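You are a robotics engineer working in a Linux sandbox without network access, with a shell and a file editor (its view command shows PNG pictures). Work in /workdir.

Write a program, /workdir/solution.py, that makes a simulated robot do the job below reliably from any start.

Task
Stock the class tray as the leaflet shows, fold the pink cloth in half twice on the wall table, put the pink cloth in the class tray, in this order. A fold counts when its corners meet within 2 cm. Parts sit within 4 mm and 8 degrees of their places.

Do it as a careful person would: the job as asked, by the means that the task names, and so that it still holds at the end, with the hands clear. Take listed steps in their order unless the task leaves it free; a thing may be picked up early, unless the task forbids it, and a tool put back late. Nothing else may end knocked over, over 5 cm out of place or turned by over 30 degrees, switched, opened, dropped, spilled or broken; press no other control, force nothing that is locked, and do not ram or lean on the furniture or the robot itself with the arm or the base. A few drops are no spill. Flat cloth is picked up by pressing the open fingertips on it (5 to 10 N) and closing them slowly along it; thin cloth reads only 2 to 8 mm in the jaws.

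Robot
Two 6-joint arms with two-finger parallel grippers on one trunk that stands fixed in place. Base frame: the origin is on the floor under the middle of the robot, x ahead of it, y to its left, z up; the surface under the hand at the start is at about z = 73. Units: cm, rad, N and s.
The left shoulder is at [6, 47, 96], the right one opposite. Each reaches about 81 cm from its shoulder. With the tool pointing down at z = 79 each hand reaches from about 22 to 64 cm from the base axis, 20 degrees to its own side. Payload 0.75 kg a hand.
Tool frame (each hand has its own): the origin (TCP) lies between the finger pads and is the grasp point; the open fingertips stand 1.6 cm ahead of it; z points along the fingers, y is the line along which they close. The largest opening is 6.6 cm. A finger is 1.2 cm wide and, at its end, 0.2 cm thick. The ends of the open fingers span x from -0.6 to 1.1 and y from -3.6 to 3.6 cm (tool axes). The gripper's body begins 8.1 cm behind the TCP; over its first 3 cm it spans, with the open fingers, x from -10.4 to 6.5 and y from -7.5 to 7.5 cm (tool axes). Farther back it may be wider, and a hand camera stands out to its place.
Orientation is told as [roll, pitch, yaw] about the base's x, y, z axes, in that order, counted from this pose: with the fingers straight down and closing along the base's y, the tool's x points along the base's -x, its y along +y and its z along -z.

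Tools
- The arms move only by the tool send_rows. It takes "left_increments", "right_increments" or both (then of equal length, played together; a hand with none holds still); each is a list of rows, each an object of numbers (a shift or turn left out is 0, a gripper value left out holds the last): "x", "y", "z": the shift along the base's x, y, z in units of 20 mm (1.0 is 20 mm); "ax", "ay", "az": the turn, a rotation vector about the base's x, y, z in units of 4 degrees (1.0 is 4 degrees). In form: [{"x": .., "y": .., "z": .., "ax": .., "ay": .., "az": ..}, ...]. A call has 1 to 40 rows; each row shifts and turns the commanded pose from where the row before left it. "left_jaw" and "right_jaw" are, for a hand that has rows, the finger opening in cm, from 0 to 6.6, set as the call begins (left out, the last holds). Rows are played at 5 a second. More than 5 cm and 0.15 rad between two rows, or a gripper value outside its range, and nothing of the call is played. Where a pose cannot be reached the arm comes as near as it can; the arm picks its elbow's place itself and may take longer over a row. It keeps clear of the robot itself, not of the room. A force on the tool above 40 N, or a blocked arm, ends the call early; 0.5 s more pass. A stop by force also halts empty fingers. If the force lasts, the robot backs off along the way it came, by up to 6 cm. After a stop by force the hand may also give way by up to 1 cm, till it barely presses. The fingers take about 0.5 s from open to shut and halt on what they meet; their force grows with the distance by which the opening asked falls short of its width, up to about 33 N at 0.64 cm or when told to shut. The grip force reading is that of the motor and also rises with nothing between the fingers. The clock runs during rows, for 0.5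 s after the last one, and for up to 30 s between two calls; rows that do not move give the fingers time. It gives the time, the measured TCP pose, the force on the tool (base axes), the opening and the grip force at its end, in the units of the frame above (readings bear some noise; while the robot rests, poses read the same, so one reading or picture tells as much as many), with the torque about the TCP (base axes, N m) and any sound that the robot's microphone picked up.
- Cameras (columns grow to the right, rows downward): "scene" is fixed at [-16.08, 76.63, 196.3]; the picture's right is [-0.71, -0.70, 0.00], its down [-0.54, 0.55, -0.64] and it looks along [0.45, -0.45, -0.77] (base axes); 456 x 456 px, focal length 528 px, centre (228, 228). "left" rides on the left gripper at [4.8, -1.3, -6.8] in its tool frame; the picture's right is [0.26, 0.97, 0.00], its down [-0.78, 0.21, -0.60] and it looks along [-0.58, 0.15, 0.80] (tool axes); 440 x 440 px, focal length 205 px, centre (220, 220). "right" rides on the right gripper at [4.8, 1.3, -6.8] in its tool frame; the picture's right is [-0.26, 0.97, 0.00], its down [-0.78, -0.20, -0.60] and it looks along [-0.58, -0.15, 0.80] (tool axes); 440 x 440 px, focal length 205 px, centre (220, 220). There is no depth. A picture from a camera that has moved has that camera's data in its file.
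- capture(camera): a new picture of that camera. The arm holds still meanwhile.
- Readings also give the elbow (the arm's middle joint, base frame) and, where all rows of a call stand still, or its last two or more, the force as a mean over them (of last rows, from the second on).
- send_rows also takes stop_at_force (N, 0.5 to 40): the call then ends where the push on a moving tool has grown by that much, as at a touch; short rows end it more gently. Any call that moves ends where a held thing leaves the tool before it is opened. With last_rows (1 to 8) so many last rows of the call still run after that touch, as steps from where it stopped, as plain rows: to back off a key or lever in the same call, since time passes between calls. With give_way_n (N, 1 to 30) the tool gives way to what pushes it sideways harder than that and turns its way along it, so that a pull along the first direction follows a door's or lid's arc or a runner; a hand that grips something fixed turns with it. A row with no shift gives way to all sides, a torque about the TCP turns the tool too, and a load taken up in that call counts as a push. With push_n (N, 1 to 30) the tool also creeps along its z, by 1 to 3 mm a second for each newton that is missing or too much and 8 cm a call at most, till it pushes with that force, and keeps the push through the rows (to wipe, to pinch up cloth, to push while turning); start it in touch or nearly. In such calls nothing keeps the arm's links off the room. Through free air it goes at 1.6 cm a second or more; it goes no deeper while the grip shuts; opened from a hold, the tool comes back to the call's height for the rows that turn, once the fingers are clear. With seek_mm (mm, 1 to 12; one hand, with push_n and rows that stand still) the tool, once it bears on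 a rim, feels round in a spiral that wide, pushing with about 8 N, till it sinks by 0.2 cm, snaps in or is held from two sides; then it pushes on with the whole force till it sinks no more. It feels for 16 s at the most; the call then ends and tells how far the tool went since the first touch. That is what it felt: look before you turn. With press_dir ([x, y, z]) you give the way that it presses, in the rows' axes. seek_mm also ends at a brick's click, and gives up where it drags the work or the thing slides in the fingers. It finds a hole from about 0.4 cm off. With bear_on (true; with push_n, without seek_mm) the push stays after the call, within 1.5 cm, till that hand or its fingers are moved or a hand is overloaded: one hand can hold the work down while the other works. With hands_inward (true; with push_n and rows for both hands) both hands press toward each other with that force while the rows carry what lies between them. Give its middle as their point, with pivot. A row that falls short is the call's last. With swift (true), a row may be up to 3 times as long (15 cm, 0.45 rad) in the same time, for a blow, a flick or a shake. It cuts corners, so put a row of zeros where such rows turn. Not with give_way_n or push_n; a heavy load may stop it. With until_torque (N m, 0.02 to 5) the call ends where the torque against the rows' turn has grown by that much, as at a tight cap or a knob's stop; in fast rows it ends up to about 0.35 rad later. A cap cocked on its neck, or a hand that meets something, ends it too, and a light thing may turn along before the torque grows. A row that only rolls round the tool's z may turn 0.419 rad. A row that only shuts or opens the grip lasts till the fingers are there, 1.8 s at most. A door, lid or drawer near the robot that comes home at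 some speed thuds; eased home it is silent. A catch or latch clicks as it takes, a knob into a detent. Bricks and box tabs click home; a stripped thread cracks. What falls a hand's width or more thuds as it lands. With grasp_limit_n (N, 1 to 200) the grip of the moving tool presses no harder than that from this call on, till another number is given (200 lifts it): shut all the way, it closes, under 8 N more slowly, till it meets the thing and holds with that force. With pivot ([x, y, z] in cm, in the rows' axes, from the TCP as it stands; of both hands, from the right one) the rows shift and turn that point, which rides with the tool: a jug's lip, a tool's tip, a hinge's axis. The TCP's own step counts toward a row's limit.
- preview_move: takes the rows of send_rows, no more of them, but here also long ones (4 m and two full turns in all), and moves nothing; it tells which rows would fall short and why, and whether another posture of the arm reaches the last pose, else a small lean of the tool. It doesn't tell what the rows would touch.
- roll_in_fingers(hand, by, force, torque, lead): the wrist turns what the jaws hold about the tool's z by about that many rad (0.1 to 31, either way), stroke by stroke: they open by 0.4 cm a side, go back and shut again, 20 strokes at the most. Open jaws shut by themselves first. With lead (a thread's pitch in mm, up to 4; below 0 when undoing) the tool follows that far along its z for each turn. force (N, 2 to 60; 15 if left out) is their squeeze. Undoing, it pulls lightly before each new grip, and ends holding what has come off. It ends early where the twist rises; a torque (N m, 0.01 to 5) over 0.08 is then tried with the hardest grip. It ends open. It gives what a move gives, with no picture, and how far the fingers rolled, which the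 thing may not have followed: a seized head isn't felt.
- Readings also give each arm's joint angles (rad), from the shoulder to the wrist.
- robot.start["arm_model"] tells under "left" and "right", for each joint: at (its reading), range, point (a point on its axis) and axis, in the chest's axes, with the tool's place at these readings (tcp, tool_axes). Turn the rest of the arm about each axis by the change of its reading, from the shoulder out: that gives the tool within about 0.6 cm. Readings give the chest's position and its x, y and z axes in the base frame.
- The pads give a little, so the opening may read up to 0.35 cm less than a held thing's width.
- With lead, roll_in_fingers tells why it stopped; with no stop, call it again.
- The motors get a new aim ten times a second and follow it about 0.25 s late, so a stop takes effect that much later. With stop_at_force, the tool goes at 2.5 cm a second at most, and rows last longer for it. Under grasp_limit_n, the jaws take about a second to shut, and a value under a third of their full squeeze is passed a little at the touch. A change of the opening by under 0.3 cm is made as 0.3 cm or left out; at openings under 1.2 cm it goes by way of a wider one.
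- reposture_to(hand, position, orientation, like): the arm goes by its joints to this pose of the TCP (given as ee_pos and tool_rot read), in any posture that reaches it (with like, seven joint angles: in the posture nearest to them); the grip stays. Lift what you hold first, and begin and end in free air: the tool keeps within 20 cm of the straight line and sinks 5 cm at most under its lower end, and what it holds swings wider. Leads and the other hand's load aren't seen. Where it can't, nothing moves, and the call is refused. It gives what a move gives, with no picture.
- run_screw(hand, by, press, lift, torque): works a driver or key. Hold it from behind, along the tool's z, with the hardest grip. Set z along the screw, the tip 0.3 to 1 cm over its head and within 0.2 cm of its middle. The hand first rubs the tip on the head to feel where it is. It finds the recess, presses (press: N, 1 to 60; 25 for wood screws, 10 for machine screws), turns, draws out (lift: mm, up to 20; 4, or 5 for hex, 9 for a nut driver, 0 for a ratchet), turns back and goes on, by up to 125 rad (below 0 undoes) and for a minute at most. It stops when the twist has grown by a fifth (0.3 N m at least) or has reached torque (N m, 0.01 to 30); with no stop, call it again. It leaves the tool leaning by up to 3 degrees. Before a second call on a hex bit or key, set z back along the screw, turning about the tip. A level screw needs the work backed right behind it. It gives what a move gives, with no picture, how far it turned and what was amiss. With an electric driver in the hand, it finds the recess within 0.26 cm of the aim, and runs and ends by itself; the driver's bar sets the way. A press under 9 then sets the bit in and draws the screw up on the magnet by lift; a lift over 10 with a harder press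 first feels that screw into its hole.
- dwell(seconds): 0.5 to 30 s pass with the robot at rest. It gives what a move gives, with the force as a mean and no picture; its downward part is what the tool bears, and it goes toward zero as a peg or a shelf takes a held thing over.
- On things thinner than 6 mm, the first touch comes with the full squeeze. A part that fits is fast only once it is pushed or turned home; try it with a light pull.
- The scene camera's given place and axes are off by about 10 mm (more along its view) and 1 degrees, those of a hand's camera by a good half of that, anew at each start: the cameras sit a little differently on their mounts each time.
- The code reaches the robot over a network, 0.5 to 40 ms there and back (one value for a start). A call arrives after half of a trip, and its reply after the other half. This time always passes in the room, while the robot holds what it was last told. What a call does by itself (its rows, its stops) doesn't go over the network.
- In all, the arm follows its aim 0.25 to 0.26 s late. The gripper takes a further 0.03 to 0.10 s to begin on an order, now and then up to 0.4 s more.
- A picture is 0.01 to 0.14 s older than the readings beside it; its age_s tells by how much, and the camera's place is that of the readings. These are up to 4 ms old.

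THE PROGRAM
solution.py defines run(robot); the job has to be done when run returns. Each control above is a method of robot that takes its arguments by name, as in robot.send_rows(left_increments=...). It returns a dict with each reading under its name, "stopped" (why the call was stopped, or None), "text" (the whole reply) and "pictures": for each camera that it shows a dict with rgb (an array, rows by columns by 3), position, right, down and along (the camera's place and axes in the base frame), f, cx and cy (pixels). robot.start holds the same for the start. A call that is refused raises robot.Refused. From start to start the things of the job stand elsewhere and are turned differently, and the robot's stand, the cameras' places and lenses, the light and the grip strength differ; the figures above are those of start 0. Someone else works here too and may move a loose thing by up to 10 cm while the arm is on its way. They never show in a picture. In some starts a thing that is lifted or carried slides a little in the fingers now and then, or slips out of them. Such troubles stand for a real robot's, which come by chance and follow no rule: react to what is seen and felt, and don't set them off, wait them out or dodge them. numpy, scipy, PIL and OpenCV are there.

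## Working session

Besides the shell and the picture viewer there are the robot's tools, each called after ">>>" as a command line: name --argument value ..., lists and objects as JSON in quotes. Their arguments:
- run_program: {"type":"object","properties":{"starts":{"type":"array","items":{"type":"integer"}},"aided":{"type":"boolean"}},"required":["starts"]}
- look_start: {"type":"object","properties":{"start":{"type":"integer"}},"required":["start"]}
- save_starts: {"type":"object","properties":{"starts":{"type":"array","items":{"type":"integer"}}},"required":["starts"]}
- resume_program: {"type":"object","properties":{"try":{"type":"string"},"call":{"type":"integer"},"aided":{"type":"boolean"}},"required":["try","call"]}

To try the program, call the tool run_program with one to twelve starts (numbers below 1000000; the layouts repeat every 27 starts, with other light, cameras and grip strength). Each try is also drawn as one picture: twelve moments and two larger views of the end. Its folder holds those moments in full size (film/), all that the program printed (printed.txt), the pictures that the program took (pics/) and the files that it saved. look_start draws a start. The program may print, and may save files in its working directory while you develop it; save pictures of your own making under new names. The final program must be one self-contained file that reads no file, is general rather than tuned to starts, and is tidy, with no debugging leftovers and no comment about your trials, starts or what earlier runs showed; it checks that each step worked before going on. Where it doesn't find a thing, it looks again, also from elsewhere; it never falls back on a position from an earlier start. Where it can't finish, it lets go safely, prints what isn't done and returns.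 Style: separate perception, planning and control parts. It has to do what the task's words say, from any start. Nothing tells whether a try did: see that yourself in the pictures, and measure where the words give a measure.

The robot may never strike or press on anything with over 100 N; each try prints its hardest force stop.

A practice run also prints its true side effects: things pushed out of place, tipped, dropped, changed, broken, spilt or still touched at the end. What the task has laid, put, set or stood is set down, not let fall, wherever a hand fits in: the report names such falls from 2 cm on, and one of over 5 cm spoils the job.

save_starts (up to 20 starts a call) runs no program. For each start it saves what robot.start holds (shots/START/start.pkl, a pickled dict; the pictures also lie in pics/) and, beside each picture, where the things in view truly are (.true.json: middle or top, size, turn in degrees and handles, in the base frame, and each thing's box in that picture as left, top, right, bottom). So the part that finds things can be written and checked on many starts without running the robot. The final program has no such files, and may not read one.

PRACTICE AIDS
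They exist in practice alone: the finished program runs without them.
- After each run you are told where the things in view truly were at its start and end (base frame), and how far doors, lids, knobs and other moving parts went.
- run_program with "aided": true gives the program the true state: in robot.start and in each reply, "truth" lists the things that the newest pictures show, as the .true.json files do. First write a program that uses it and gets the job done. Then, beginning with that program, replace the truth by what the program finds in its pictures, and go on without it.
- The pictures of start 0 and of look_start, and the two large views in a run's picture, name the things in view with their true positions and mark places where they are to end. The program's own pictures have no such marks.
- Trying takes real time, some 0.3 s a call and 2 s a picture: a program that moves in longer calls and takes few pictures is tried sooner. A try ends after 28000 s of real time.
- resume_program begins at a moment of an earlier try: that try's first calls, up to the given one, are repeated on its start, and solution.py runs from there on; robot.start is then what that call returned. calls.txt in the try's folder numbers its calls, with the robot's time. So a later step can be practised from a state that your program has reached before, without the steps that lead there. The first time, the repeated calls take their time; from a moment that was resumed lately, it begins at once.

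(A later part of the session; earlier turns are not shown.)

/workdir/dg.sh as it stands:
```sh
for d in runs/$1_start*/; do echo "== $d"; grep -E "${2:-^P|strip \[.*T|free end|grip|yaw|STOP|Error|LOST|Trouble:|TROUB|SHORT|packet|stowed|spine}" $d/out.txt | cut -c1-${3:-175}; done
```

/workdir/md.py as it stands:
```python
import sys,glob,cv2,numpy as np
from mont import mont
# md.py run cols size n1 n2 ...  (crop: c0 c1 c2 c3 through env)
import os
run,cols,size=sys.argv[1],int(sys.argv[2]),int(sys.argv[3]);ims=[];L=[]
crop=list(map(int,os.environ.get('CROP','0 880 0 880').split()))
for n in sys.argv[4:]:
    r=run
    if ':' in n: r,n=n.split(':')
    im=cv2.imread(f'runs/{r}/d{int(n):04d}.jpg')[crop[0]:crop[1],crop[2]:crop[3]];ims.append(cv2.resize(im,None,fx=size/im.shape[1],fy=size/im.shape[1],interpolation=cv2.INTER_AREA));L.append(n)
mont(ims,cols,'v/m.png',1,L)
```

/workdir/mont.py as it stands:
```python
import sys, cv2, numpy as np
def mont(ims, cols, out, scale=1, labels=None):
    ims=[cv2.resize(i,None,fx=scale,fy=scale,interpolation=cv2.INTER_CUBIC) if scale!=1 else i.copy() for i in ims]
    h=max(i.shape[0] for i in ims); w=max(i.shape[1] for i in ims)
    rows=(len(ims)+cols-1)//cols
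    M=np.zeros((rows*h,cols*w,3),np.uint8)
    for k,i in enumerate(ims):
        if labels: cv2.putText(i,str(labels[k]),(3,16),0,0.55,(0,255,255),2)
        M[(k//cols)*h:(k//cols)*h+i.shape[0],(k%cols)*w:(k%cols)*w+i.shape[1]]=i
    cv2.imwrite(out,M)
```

>>> run_program --starts '[272,277,281,292,293]' --aided true

```text
start 272: the program ran to its end; ended at 236 s after 167 calls; force stops 0; side effects: none; picture: runs/066_start272/film.png
truly, at the start (base frame, cm): class tray middle [57.0, -24.6, 76.4], turned -87.0 degrees; ribbon spool middle [52.1, 56.9, 73.9], turned 166.0 degrees; ribbon spool middle [74.0, 44.2, 73.9], turned -91.0 degrees; ribbon spool middle [38.1, 32.3, 73.9], turned -172.0 degrees; ribbon spool middle [50.8, 49.8, 74.5], turned 129.0 degrees; ribbon spool middle [72.7, 52.5, 73.9], turned -101.0 degrees; stamen tube middle [74.0, 36.9, 76.4], turned 88.0 degrees; stamen tube middle [34.1, 54.3, 76.4], turned -94.0 degrees; stamen tube middle [52.4, 30.9, 76.4], turned -92.0 degrees; stamen tube middle [66.8, 39.8, 77.0], turned 174.0 degrees; tint pot middle [63.2, 31.4, 75.1], turned 22.0 degrees; tint pot middle [40.2, 46.0, 75.7], turned -87.0 degrees; pink cloth middle [48.8, 8.4, 73.1], its own corners [[35.8, 25.7, 73.1], [33.9, -7.5, 73.1], [61.6, -8.4, 73.1], [63.6, 23.6, 73.1]], 100% lying open; wall table top [56.0, 10.0, 73.0], turned -90.0 degrees; class tray top [51.2, -24.9, 73.5], turned -87.0 degrees; parts board middle [52.2, 44.5, 74.1], turned -90.0 degrees
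truly, at the end (base frame, cm): class tray middle [57.0, -24.6, 76.4], turned -87.0 degrees; ribbon spool middle [52.1, 56.9, 73.9], turned 166.0 degrees; ribbon spool middle [74.0, 44.2, 73.9], turned -91.0 degrees; ribbon spool middle [38.1, 32.3, 73.9], turned -172.0 degrees; ribbon spool middle [50.8, 49.8, 74.5], turned 129.0 degrees; ribbon spool middle [72.7, 52.5, 73.9], turned -101.0 degrees; stamen tube middle [74.0, 36.9, 76.4], turned 88.0 degrees; stamen tube middle [34.1, 54.3, 76.4], turned -94.0 degrees; stamen tube middle [52.4, 30.9, 76.4], turned -92.0 degrees; stamen tube middle [66.8, 39.8, 77.0], turned 174.0 degrees; tint pot middle [63.2, 31.4, 75.1], turned 22.0 degrees; tint pot middle [40.2, 46.0, 75.7], turned -87.0 degrees; pink cloth middle [44.3, 9.4, 73.3], its own corners [[51.7, 17.3, 73.2], [52.1, 15.9, 73.2], [52.2, 15.4, 73.4], [51.2, 16.7, 73.1]], 27% lying open; wall table top [56.0, 10.0, 73.0], turned -90.0 degrees; class tray top [51.2, -24.9, 73.5], turned -87.0 degrees; parts board middle [52.2, 44.5, 74.1], turned -90.0 degrees

start 277: the program ran to its end; ended at 235 s after 166 calls; force stops 0; side effects: none; picture: runs/066_start277/film.png
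truly, at the start (base frame, cm): class tray middle [54.5, -26.6, 76.4], turned -91.0 degrees; ribbon spool middle [42.5, 40.8, 74.5], turned -165.0 degrees; ribbon spool middle [68.8, 44.6, 73.9], turned -164.0 degrees; ribbon spool middle [32.8, 49.5, 74.5], turned 48.0 degrees; ribbon spool middle [31.1, 57.0, 73.9], turned -33.0 degrees; ribbon spool middle [52.8, 47.0, 74.5], turned -5.0 degrees; stamen tube middle [53.0, 30.0, 76.4], turned -48.0 degrees; stamen tube middle [38.2, 56.5, 76.4], turned -63.0 degrees; stamen tube middle [51.9, 41.3, 77.0], turned -133.0 degrees; stamen tube middle [69.1, 54.2, 76.4], turned -60.0 degrees; tint pot middle [43.8, 56.1, 75.1], turned -10.0 degrees; tint pot middle [46.5, 31.4, 74.3], turned 5.0 degrees; pink cloth middle [42.4, 10.4, 73.1], its own corners [[28.1, 26.6, 73.1], [28.8, -6.6, 73.1], [56.5, -5.4, 73.1], [56.0, 26.7, 73.1]], 98% lying open; wall table top [51.0, 10.0, 73.0], turned -90.0 degrees; class tray top [48.8, -26.5, 73.5], turned -91.0 degrees; parts board middle [47.2, 44.5, 74.1], turned -90.0 degrees
truly, at the end (base frame, cm): class tray middle [54.5, -26.6, 76.4], turned -91.0 degrees; ribbon spool middle [42.5, 40.8, 74.5], turned -165.0 degrees; ribbon spool middle [68.8, 44.6, 73.9], turned -164.0 degrees; ribbon spool middle [32.8, 49.5, 74.5], turned 48.0 degrees; ribbon spool middle [31.1, 57.0, 73.9], turned -33.0 degrees; ribbon spool middle [52.8, 47.0, 74.5], turned -5.0 degrees; stamen tube middle [53.0, 30.0, 76.4], turned -47.0 degrees; stamen tube middle [38.2, 56.5, 76.4], turned -63.0 degrees; stamen tube middle [51.9, 41.3, 77.0], turned -133.0 degrees; stamen tube middle [69.1, 54.2, 76.4], turned -60.0 degrees; tint pot middle [43.8, 56.1, 75.1], turned -10.0 degrees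; tint pot middle [46.5, 31.4, 74.3], turned 5.0 degrees; pink cloth middle [43.2, 10.4, 73.3], its own corners [[51.1, 17.3, 73.2], [50.6, 17.8, 73.2], [50.3, 17.5, 73.4], [50.6, 16.8, 73.1]], 26% lying open; wall table top [51.0, 10.0, 73.0], turned -90.0 degrees; class tray top [48.8, -26.5, 73.5], turned -91.0 degrees; parts board middle [47.2, 44.5, 74.1], turned -90.0 degrees

start 281: the program ran to its end; ended at 207 s after 149 calls; force stops 0; side effects: none; picture: runs/066_start281/film.png
truly, at the start (base frame, cm): class tray middle [49.5, -26.5, 76.4], turned -91.0 degrees; ribbon spool middle [32.8, 58.9, 73.9], turned -67.0 degrees; ribbon spool middle [41.3, 57.9, 73.9], turned 71.0 degrees; ribbon spool middle [29.8, 48.5, 74.2], turned 97.0 degrees; ribbon spool middle [67.4, 44.4, 73.9], turned 115.0 degrees; ribbon spool middle [36.9, 45.5, 74.5], turned -173.0 degrees; stamen tube middle [56.1, 43.2, 77.0], turned -44.0 degrees; stamen tube middle [46.2, 46.2, 77.0], turned 144.0 degrees; stamen tube middle [61.6, 50.9, 77.0], turned -179.0 degrees; stamen tube middle [47.2, 30.2, 76.4], turned 177.0 degrees; tint pot middle [32.6, 31.5, 74.3], turned -171.0 degrees; tint pot middle [56.9, 56.0, 75.1], turned -115.0 degrees; pink cloth middle [44.3, 8.7, 73.1], its own corners [[29.0, 24.0, 73.1], [31.8, -9.1, 73.1], [59.3, -6.2, 73.1], [56.8, 25.8, 73.1]], 99% lying open; wall table top [51.0, 10.0, 73.0], turned -90.0 degrees; class tray top [43.7, -26.4, 73.5], turned -91.0 degrees; parts board middle [47.2, 44.5, 74.1], turned -90.0 degrees
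truly, at the end (base frame, cm): class tray middle [49.5, -26.5, 76.4], turned -91.0 degrees; ribbon spool middle [32.8, 58.9, 73.9], turned -67.0 degrees; ribbon spool middle [41.3, 57.9, 73.9], turned 71.0 degrees; ribbon spool middle [29.8, 48.5, 74.2], turned 97.0 degrees; ribbon spool middle [67.4, 44.4, 73.9], turned 115.0 degrees; ribbon spool middle [36.9, 45.5, 74.5], turned -173.0 degrees; stamen tube middle [56.1, 43.2, 77.0], turned -44.0 degrees; stamen tube middle [46.2, 46.2, 77.0], turned 144.0 degrees; stamen tube middle [61.6, 50.9, 77.0], turned -179.0 degrees; stamen tube middle [47.2, 30.2, 76.4], turned 177.0 degrees; tint pot middle [32.6, 31.5, 74.3], turned -171.0 degrees; tint pot middle [56.9, 56.0, 75.1], turned -115.0 degrees; pink cloth middle [45.4, 9.9, 73.3], its own corners [[52.8, 17.2, 73.1], [54.8, 14.7, 73.1], [54.6, 13.9, 73.3], [52.1, 17.0, 73.1]], 28% lying open; wall table top [51.0, 10.0, 73.0], turned -90.0 degrees; class tray top [43.7, -26.4, 73.5], turned -91.0 degrees; parts board middle [47.2, 44.5, 74.1], turned -90.0 degrees

start 292: the program ran to its end; ended at 204 s after 147 calls; force stops 0; side effects: none; picture: runs/066_start292/film.png
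truly, at the start (base frame, cm): class tray middle [54.3, -24.3, 76.4], turned -95.0 degrees; ribbon spool middle [35.4, 58.7, 73.9], turned -33.0 degrees; ribbon spool middle [53.8, 50.0, 74.5], turned 6.0 degrees; ribbon spool middle [53.1, 34.0, 74.3], turned 131.0 degrees; ribbon spool middle [56.6, 57.0, 73.9], turned -15.0 degrees; ribbon spool middle [70.0, 44.6, 73.9], turned 56.0 degrees; stamen tube middle [42.6, 41.8, 77.0], turned -9.0 degrees; stamen tube middle [40.9, 37.4, 77.0], turned -140.0 degrees; stamen tube middle [44.9, 57.4, 73.8], turned 178.0 degrees; stamen tube middle [28.8, 45.8, 76.4], turned 126.0 degrees; tint pot middle [70.8, 54.0, 75.1], turned -32.0 degrees; tint pot middle [43.4, 31.2, 75.1], turned -124.0 degrees; pink cloth middle [45.2, 8.9, 73.1], its own corners [[31.4, 25.5, 73.1], [31.2, -7.7, 73.1], [58.9, -7.3, 73.1], [59.2, 24.8, 73.1]], 100% lying open; wall table top [51.1, 10.0, 73.0], turned -90.0 degrees; class tray top [48.5, -23.8, 73.5], turned -95.0 degrees; parts board middle [47.2, 44.5, 74.1], turned -90.0 degrees
truly, at the end (base frame, cm): class tray middle [54.3, -24.3, 76.4], turned -95.0 degrees; ribbon spool middle [35.4, 58.7, 73.9], turned -33.0 degrees; ribbon spool middle [53.8, 50.0, 74.5], turned 6.0 degrees; ribbon spool middle [53.1, 34.0, 74.3], turned 131.0 degrees; ribbon spool middle [56.6, 57.0, 73.9], turned -15.0 degrees; ribbon spool middle [70.0, 44.6, 73.9], turned 56.0 degrees; stamen tube middle [42.6, 41.8, 77.0], turned -9.0 degrees; stamen tube middle [40.9, 37.4, 77.0], turned -140.0 degrees; stamen tube middle [44.9, 57.4, 73.8], turned 178.0 degrees; stamen tube middle [28.8, 45.8, 76.4], turned 126.0 degrees; tint pot middle [70.8, 54.0, 75.1], turned -32.0 degrees; tint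 pot middle [43.4, 31.2, 75.1], turned -124.0 degrees; pink cloth middle [45.4, 10.2, 73.2], its own corners [[52.6, 16.5, 73.1], [54.5, 16.8, 73.1], [54.1, 16.0, 73.3], [52.0, 16.5, 73.1]], 28% lying open; wall table top [51.1, 10.0, 73.0], turned -90.0 degrees; class tray top [48.5, -23.8, 73.5], turned -95.0 degrees; parts board middle [47.2, 44.5, 74.1], turned -90.0 degrees

start 293: the program ran to its end; ended at 242 s after 172 calls; force stops 0; side effects: none; picture: runs/066_start293/film.png
truly, at the start (base frame, cm): class tray middle [55.7, -20.7, 76.4], turned -91.0 degrees; ribbon spool middle [69.5, 57.5, 74.3], turned 158.0 degrees; ribbon spool middle [49.0, 54.2, 74.5], turned 179.0 degrees; ribbon spool middle [42.8, 47.9, 74.5], turned 98.0 degrees; ribbon spool middle [74.3, 46.3, 73.9], turned -63.0 degrees; ribbon spool middle [35.3, 39.9, 74.2], turned -149.0 degrees; stamen tube middle [62.2, 34.5, 76.4], turned 38.0 degrees; stamen tube middle [55.9, 35.6, 76.4], turned -157.0 degrees; stamen tube middle [50.5, 36.3, 76.4], turned -178.0 degrees; stamen tube middle [57.7, 48.9, 77.0], turned 56.0 degrees; tint pot middle [38.9, 63.0, 75.1], turned -73.0 degrees; tint pot middle [43.8, 35.3, 75.1], turned -28.0 degrees; pink cloth middle [51.1, 11.5, 73.1], its own corners [[37.4, 28.2, 73.1], [36.9, -5.0, 73.1], [64.6, -4.8, 73.1], [65.2, 27.3, 73.1]], 100% lying open; wall table top [56.1, 15.0, 73.0], turned -90.0 degrees; class tray top [49.9, -20.6, 73.5], turned -91.0 degrees; parts board middle [52.9, 49.6, 74.1], turned -91.0 degrees
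truly, at the end (base frame, cm): class tray middle [55.7, -20.7, 76.4], turned -91.0 degrees; ribbon spool middle [69.5, 57.5, 74.3], turned 158.0 degrees; ribbon spool middle [49.0, 54.2, 74.5], turned 179.0 degrees; ribbon spool middle [42.8, 47.9, 74.5], turned 98.0 degrees; ribbon spool middle [74.3, 46.3, 73.9], turned -63.0 degrees; ribbon spool middle [35.3, 39.9, 74.2], turned -149.0 degrees; stamen tube middle [62.2, 34.5, 76.4], turned 38.0 degrees; stamen tube middle [55.9, 35.6, 76.4], turned -157.0 degrees; stamen tube middle [50.5, 36.3, 76.4], turned -178.0 degrees; stamen tube middle [57.7, 48.9, 77.0], turned 56.0 degrees; tint pot middle [38.9, 63.0, 75.1], turned -73.0 degrees; tint pot middle [43.8, 35.3, 75.1], turned -28.0 degrees; pink cloth middle [44.3, 9.0, 73.3], its own corners [[50.9, 17.4, 73.2], [52.4, 15.2, 73.1], [52.1, 14.8, 73.3], [50.4, 17.3, 73.1]], 28% lying open; wall table top [56.1, 15.0, 73.0], turned -90.0 degrees; class tray top [49.9, -20.6, 73.5], turned -91.0 degrees; parts board middle [52.9, 49.6, 74.1], turned -91.0 degrees
```

```bash
cd /workdir && sh dg.sh 066 "^P [0-9]+ (under|shut|led|closed|right off|done)|strip \[.*T|free end|  grip|STOP|LOST|TROUB|KEPT" 190 | awk '!(/^P [0-9]+ (led|closed)/ && (++k%2))'
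```

```text
== runs/066_start272/
  128 strip [  nan   nan 63.3   2.2  64.13 16.07   nan   nan] T 64.0 15.2 73.1 | 30.2 16.1 72.8 | 30.2 15.7 72.4 | 63.4 14.5 73.1 spread 33.8
  130 strip [29.52  1.94 63.28  1.96 64.1  16.14 29.89 16.47] T 64.0 15.2 73.1 | 30.2 16.1 72.8 | 30.2 15.7 72.4 | 63.4 14.5 73.1 spread 33.8
P 135 under 32.0 -0.7 0.1 | -1.8 0.2 -0.2 | -1.8 -0.3 -0.5 | 31.4 -1.4 0.1 spread 33.8 6.01 tip [-1.48 -3.75 -0.3 ] miss [0.05 0.02 0.05]
P 142 shut 31.9 -0.7 0.1 | -1.2 -0.7 3.0 | -1.0 -1.0 2.5 | 31.4 -1.4 0.1 spread 33.2 0.21 tip [-0.81 -2.69  0.98]
  grip [ 1.73 -2.69 73.98] [ 0.77 -8.58  0.  ]
P 145 led -0.8 1.6 0.1 | -21.2 -0.3 19.6 | -21.6 -1.0 19.7 | -1.3 0.9 0.1 spread 28.7 0.21 tip [-21.41  -2.51  18.14]
P 148 led -1.0 1.6 0.1 | -8.5 -0.4 10.5 | -8.2 -1.4 10.9 | -1.5 0.9 0.1 spread 13.3 0.21 tip [-7.97 -2.53  9.14]
  149 free end [nan nan nan nan nan nan nan nan] T 51.5 17.3 73.1 | 44.0 15.3 83.5 | 44.4 14.3 83.9 | 51.0 16.6 73.1 spread 13.3
P 152 closed -1.0 1.6 0.1 | -2.6 -0.7 2.9 | -2.0 -1.4 3.2 | -1.4 0.9 0.1 spread 4.4 0.21 tip [-1.86 -2.64  1.5 ]
P 158 right off -0.8 1.7 0.1 | -2.4 -0.7 3.0 | -1.8 -1.5 3.2 | -1.2 1.0 0.1 spread 4.6 0.21 tip [-1.63 -2.7   1.54]
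P 162 done -0.8 1.6 0.2 | -0.4 0.2 0.2 | -0.3 -0.3 0.4 | -1.3 1.0 0.1 spread 2.0 1.49 tip [-1.27  1.4  11.13]
KEPT 167
== runs/066_start277/
  127 strip [  nan   nan 59.01  1.3  59.39 15.58   nan   nan] T 58.9 16.0 73.1 | 24.9 15.9 72.9 | 25.1 15.3 72.6 | 58.4 15.4 73.1 spread 34.0
  129 strip [25.33  1.48 59.07  0.98 59.41 15.67 25.14 15.9 ] T 58.9 16.0 73.1 | 24.9 15.8 72.9 | 25.1 15.3 72.6 | 58.4 15.4 73.1 spread 34.0
P 134 under 31.1 0.7 0.1 | -2.9 0.5 -0.1 | -2.7 0.0 -0.4 | 30.5 0.1 0.1 spread 34.0 6.01 tip [-1.6  -3.73 -0.38] miss [-0.07  0.05 -0.03]
P 141 shut 31.0 0.7 0.1 | -2.4 -0.4 3.0 | -2.3 -0.7 2.3 | 30.5 0.2 0.1 spread 33.5 0.20 tip [-0.77 -2.83  1.  ]
  grip [ 2.28 -2.83 74.  ] [ 0.22 -8.51  0.  ]
  LOST AIM right [ 0.03 -2.16 -0.1   2.92 -0.17 -3.21] [1.12 0.44 1.76 0.64 0.31 1.53]
P 144 led -1.4 2.1 0.1 | -26.3 -0.9 15.7 | -26.6 -1.6 15.4 | -1.9 1.5 0.1 spread 29.7 0.20 tip [-25.55  -2.96  13.46]
P 147 led -1.4 2.1 0.1 | -8.3 -0.5 11.2 | -8.0 -1.5 11.2 | -1.9 1.5 0.1 spread 13.4 0.20 tip [-7.94 -2.89  8.97]
  148 free end [  nan   nan   nan   nan 51.46 16.99   nan   nan] T 51.1 17.4 73.1 | 44.2 14.8 84.2 | 44.5 13.8 84.2 | 50.6 16.8 73.1 spread 13.4
P 151 closed -0.4 0.4 -0.0 | -2.7 -0.3 3.7 | -2.3 -1.2 3.6 | -0.9 -0.2 -0.0 spread 4.4 0.20 tip [-2.39 -2.94  1.59]
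P 157 right off -0.4 0.4 -0.0 | -2.6 -0.3 3.7 | -2.2 -1.2 3.6 | -0.9 -0.2 -0.0 spread 4.4 0.20 tip [-2.27 -2.93  1.52]
P 161 done -0.4 0.3 0.1 | -0.9 0.8 0.1 | -1.2 0.5 0.3 | -0.9 -0.2 -0.0 spread 1.0 1.52 tip [-2.19  1.07 10.89]
KEPT 166
== runs/066_start281/
  110 strip [  nan   nan 57.15  0.4  58.16 15.11   nan   nan] T 58.4 14.8 73.1 | 24.4 15.9 73.0 | 24.3 15.0 72.4 | 57.6 14.7 73.1 spread 34.1
  112 strip [24.05  1.55 57.25  1.5  58.18 15.25 23.62 16.7 ] T 58.4 14.8 73.1 | 24.4 15.9 72.9 | 24.3 15.0 72.4 | 57.6 14.7 73.1 spread 34.1
P 117 under 31.5 -1.3 0.1 | -2.4 -0.3 -0.2 | -2.5 -1.1 -0.6 | 30.8 -1.4 0.1 spread 34.0 6.00 tip [-1.67 -3.6  -0.49] miss [-0.13  0.18 -0.13]
P 124 shut 31.5 -1.3 0.1 | -2.0 -0.8 2.9 | -2.2 -1.4 2.0 | 30.8 -1.4 0.1 spread 33.8 0.20 tip [-0.72 -2.6   0.99]
  grip [ 1.86 -2.6  73.99] [ 0.64 -9.6   0.  ]
  LOST AIM right [ 0.12 -2.43  0.16  4.33 -0.47 -4.1 ] [1.07 0.46 1.81 0.8  0.31 1.5 ]
P 127 led 0.2 2.2 0.1 | -26.5 -0.3 14.9 | -27.0 -1.3 14.5 | -0.5 2.1 0.1 spread 31.0 0.20 tip [-26.28  -1.53  12.29]
P 130 led 0.2 2.2 0.1 | -7.0 -0.3 11.6 | -6.7 -1.6 11.4 | -0.5 2.1 0.1 spread 13.8 0.20 tip [-8.02 -1.58  9.03]
  131 free end [nan nan nan nan nan nan nan nan] T 52.7 17.0 73.1 | 45.5 14.5 84.6 | 45.9 13.2 84.4 | 52.0 16.9 73.1 spread 13.8
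P 134 closed 0.2 2.2 0.1 | -0.7 -1.3 4.1 | -0.1 -2.5 3.9 | -0.5 2.1 0.1 spread 6.1 0.20 tip [-1.85 -2.79  1.71]
P 140 right off 0.2 2.4 0.1 | -0.4 -1.1 4.0 | 0.1 -2.4 3.9 | -0.5 2.2 0.1 spread 6.1 0.20 tip [-1.62 -2.65  1.7 ]
P 144 done 0.3 2.4 0.1 | 2.3 -0.1 0.1 | 2.1 -0.9 0.3 | -0.4 2.2 0.1 spread 4.0 1.52 tip [-1.31  1.55 11.05]
KEPT 149
== runs/066_start292/
  LOST AIM right [-0.34 -3.47  7.12  2.78 -5.94 -2.04] [ 1.29  1.03  0.55 -0.07  0.87  1.44]
  108 strip [  nan   nan 57.45  1.61 57.81 15.48   nan   nan] T 58.3 15.1 73.1 | 24.3 15.8 72.9 | 24.4 15.0 72.3 | 57.7 15.1 73.1 spread 34.0
  110 strip [24.09  1.85 57.5   1.79 57.82 15.55 23.62 16.41] T 58.3 15.1 73.1 | 24.3 15.8 72.9 | 24.3 15.0 72.3 | 57.6 15.1 73.1 spread 34.0
P 115 under 31.4 -0.7 0.1 | -2.5 -0.1 0.0 | -2.5 -0.8 -0.7 | 30.8 -0.7 0.1 spread 33.9 6.02 tip [-1.76 -3.69 -0.55] miss [-0.22  0.08 -0.19]
P 122 shut 31.4 -0.7 0.1 | -1.9 -0.7 3.1 | -1.9 -1.1 2.2 | 30.8 -0.7 0.1 spread 33.4 0.20 tip [-0.61 -2.7   1.14]
  grip [ 2.24 -2.7  74.14] [ 0.26 -9.11  0.  ]
  LOST AIM right [ 0.49 -2.99 -1.4  -3.88  0.34  3.5 ] [1.1  0.46 1.83 0.88 0.28 1.51]
P 125 led 0.4 1.3 0.1 | -26.5 -0.9 14.8 | -27.0 -1.6 14.3 | -0.3 1.3 0.1 spread 31.0 0.20 tip [-26.3   -2.15  11.95]
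P 128 led 0.1 1.4 0.1 | -6.8 -0.7 11.7 | -6.6 -1.8 11.6 | -0.5 1.4 0.1 spread 13.7 0.20 tip [-7.83 -1.98  8.94]
  129 free end [  nan   nan   nan   nan 52.21 16.6    nan   nan] T 52.6 16.5 73.1 | 45.7 14.4 84.7 | 45.9 13.3 84.6 | 52.0 16.5 73.1 spread 13.7
P 132 closed 0.4 -0.2 -0.0 | -0.9 -1.2 4.2 | -0.6 -2.3 4.1 | -0.2 -0.1 -0.0 spread 4.7 0.20 tip [-2.21 -2.74  1.6 ]
P 138 right off 0.4 -0.1 -0.0 | -0.7 -1.2 4.2 | -0.5 -2.4 4.1 | -0.2 -0.1 -0.0 spread 4.8 0.20 tip [-2.07 -2.78  1.65]
P 142 done 0.4 -0.1 -0.0 | 2.3 0.2 -0.0 | 1.9 -0.6 0.2 | -0.2 -0.1 -0.0 spread 2.5 1.48 tip [-1.99  1.25 11.11]
KEPT 147
== runs/066_start293/
  133 strip [  nan   nan 63.85  0.99 64.34 14.76   nan   nan] T 64.2 14.5 73.2 | 30.5 16.5 73.1 | 30.5 16.1 72.7 | 63.7 14.5 73.1 spread 33.8
  135 strip [30.05  3.56 63.83  0.64 64.27 14.92 30.4  16.51] T 64.2 14.5 73.2 | 30.5 16.5 73.1 | 30.5 16.1 72.7 | 63.7 14.5 73.1 spread 33.8
P 140 under 31.8 -1.4 0.2 | -2.0 0.5 0.1 | -1.9 0.2 -0.3 | 31.3 -1.4 0.1 spread 33.9 6.00 tip [-1.57 -3.64 -0.39] miss [-0.03  0.13 -0.03]
P 147 shut 31.8 -1.4 0.2 | -1.4 -0.1 3.0 | -1.4 -0.4 2.4 | 31.3 -1.4 0.1 spread 33.3 0.18 tip [-0.71 -2.51  0.87]
  grip [ 2.   -2.51 73.87] [ 0.5  -9.28  0.  ]
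P 150 led -1.0 2.8 0.2 | -21.2 1.2 20.2 | -21.5 0.6 20.0 | -1.5 2.7 0.1 spread 28.6 0.18 tip [-20.84  -1.19  18.31]
P 153 led -1.2 2.8 0.2 | -8.7 1.1 10.9 | -8.5 0.3 11.0 | -1.7 2.7 0.1 spread 13.3 0.18 tip [-8.12 -1.16  9.07]
  154 free end [nan nan nan nan nan nan nan nan] T 51.3 17.3 73.2 | 43.8 15.6 83.9 | 44.0 14.8 84.0 | 50.8 17.2 73.1 spread 13.3
P 157 closed -1.6 2.9 0.2 | -2.8 -0.3 3.6 | -2.4 -1.0 3.5 | -2.1 2.8 0.1 spread 5.2 0.16 tip [-2.05 -2.56  1.61]
P 163 right off -1.6 2.9 0.2 | -2.6 -0.3 3.6 | -2.2 -1.0 3.5 | -2.1 2.8 0.1 spread 5.1 0.16 tip [-1.85 -2.56  1.65]
P 167 done -1.6 2.9 0.2 | -0.1 0.7 0.1 | -0.4 0.3 0.3 | -2.1 2.8 0.1 spread 3.0 1.47 tip [-1.68  1.58 10.99]
KEPT 172
```

```bash
cd /workdir && python md.py 066_start272 4 400 145 147 148 149 151 152 158 162 066_start281:130 066_start281:131 066_start281:134 066_start281:149 2>&1 | tail -1
```

```text
(no output)
```

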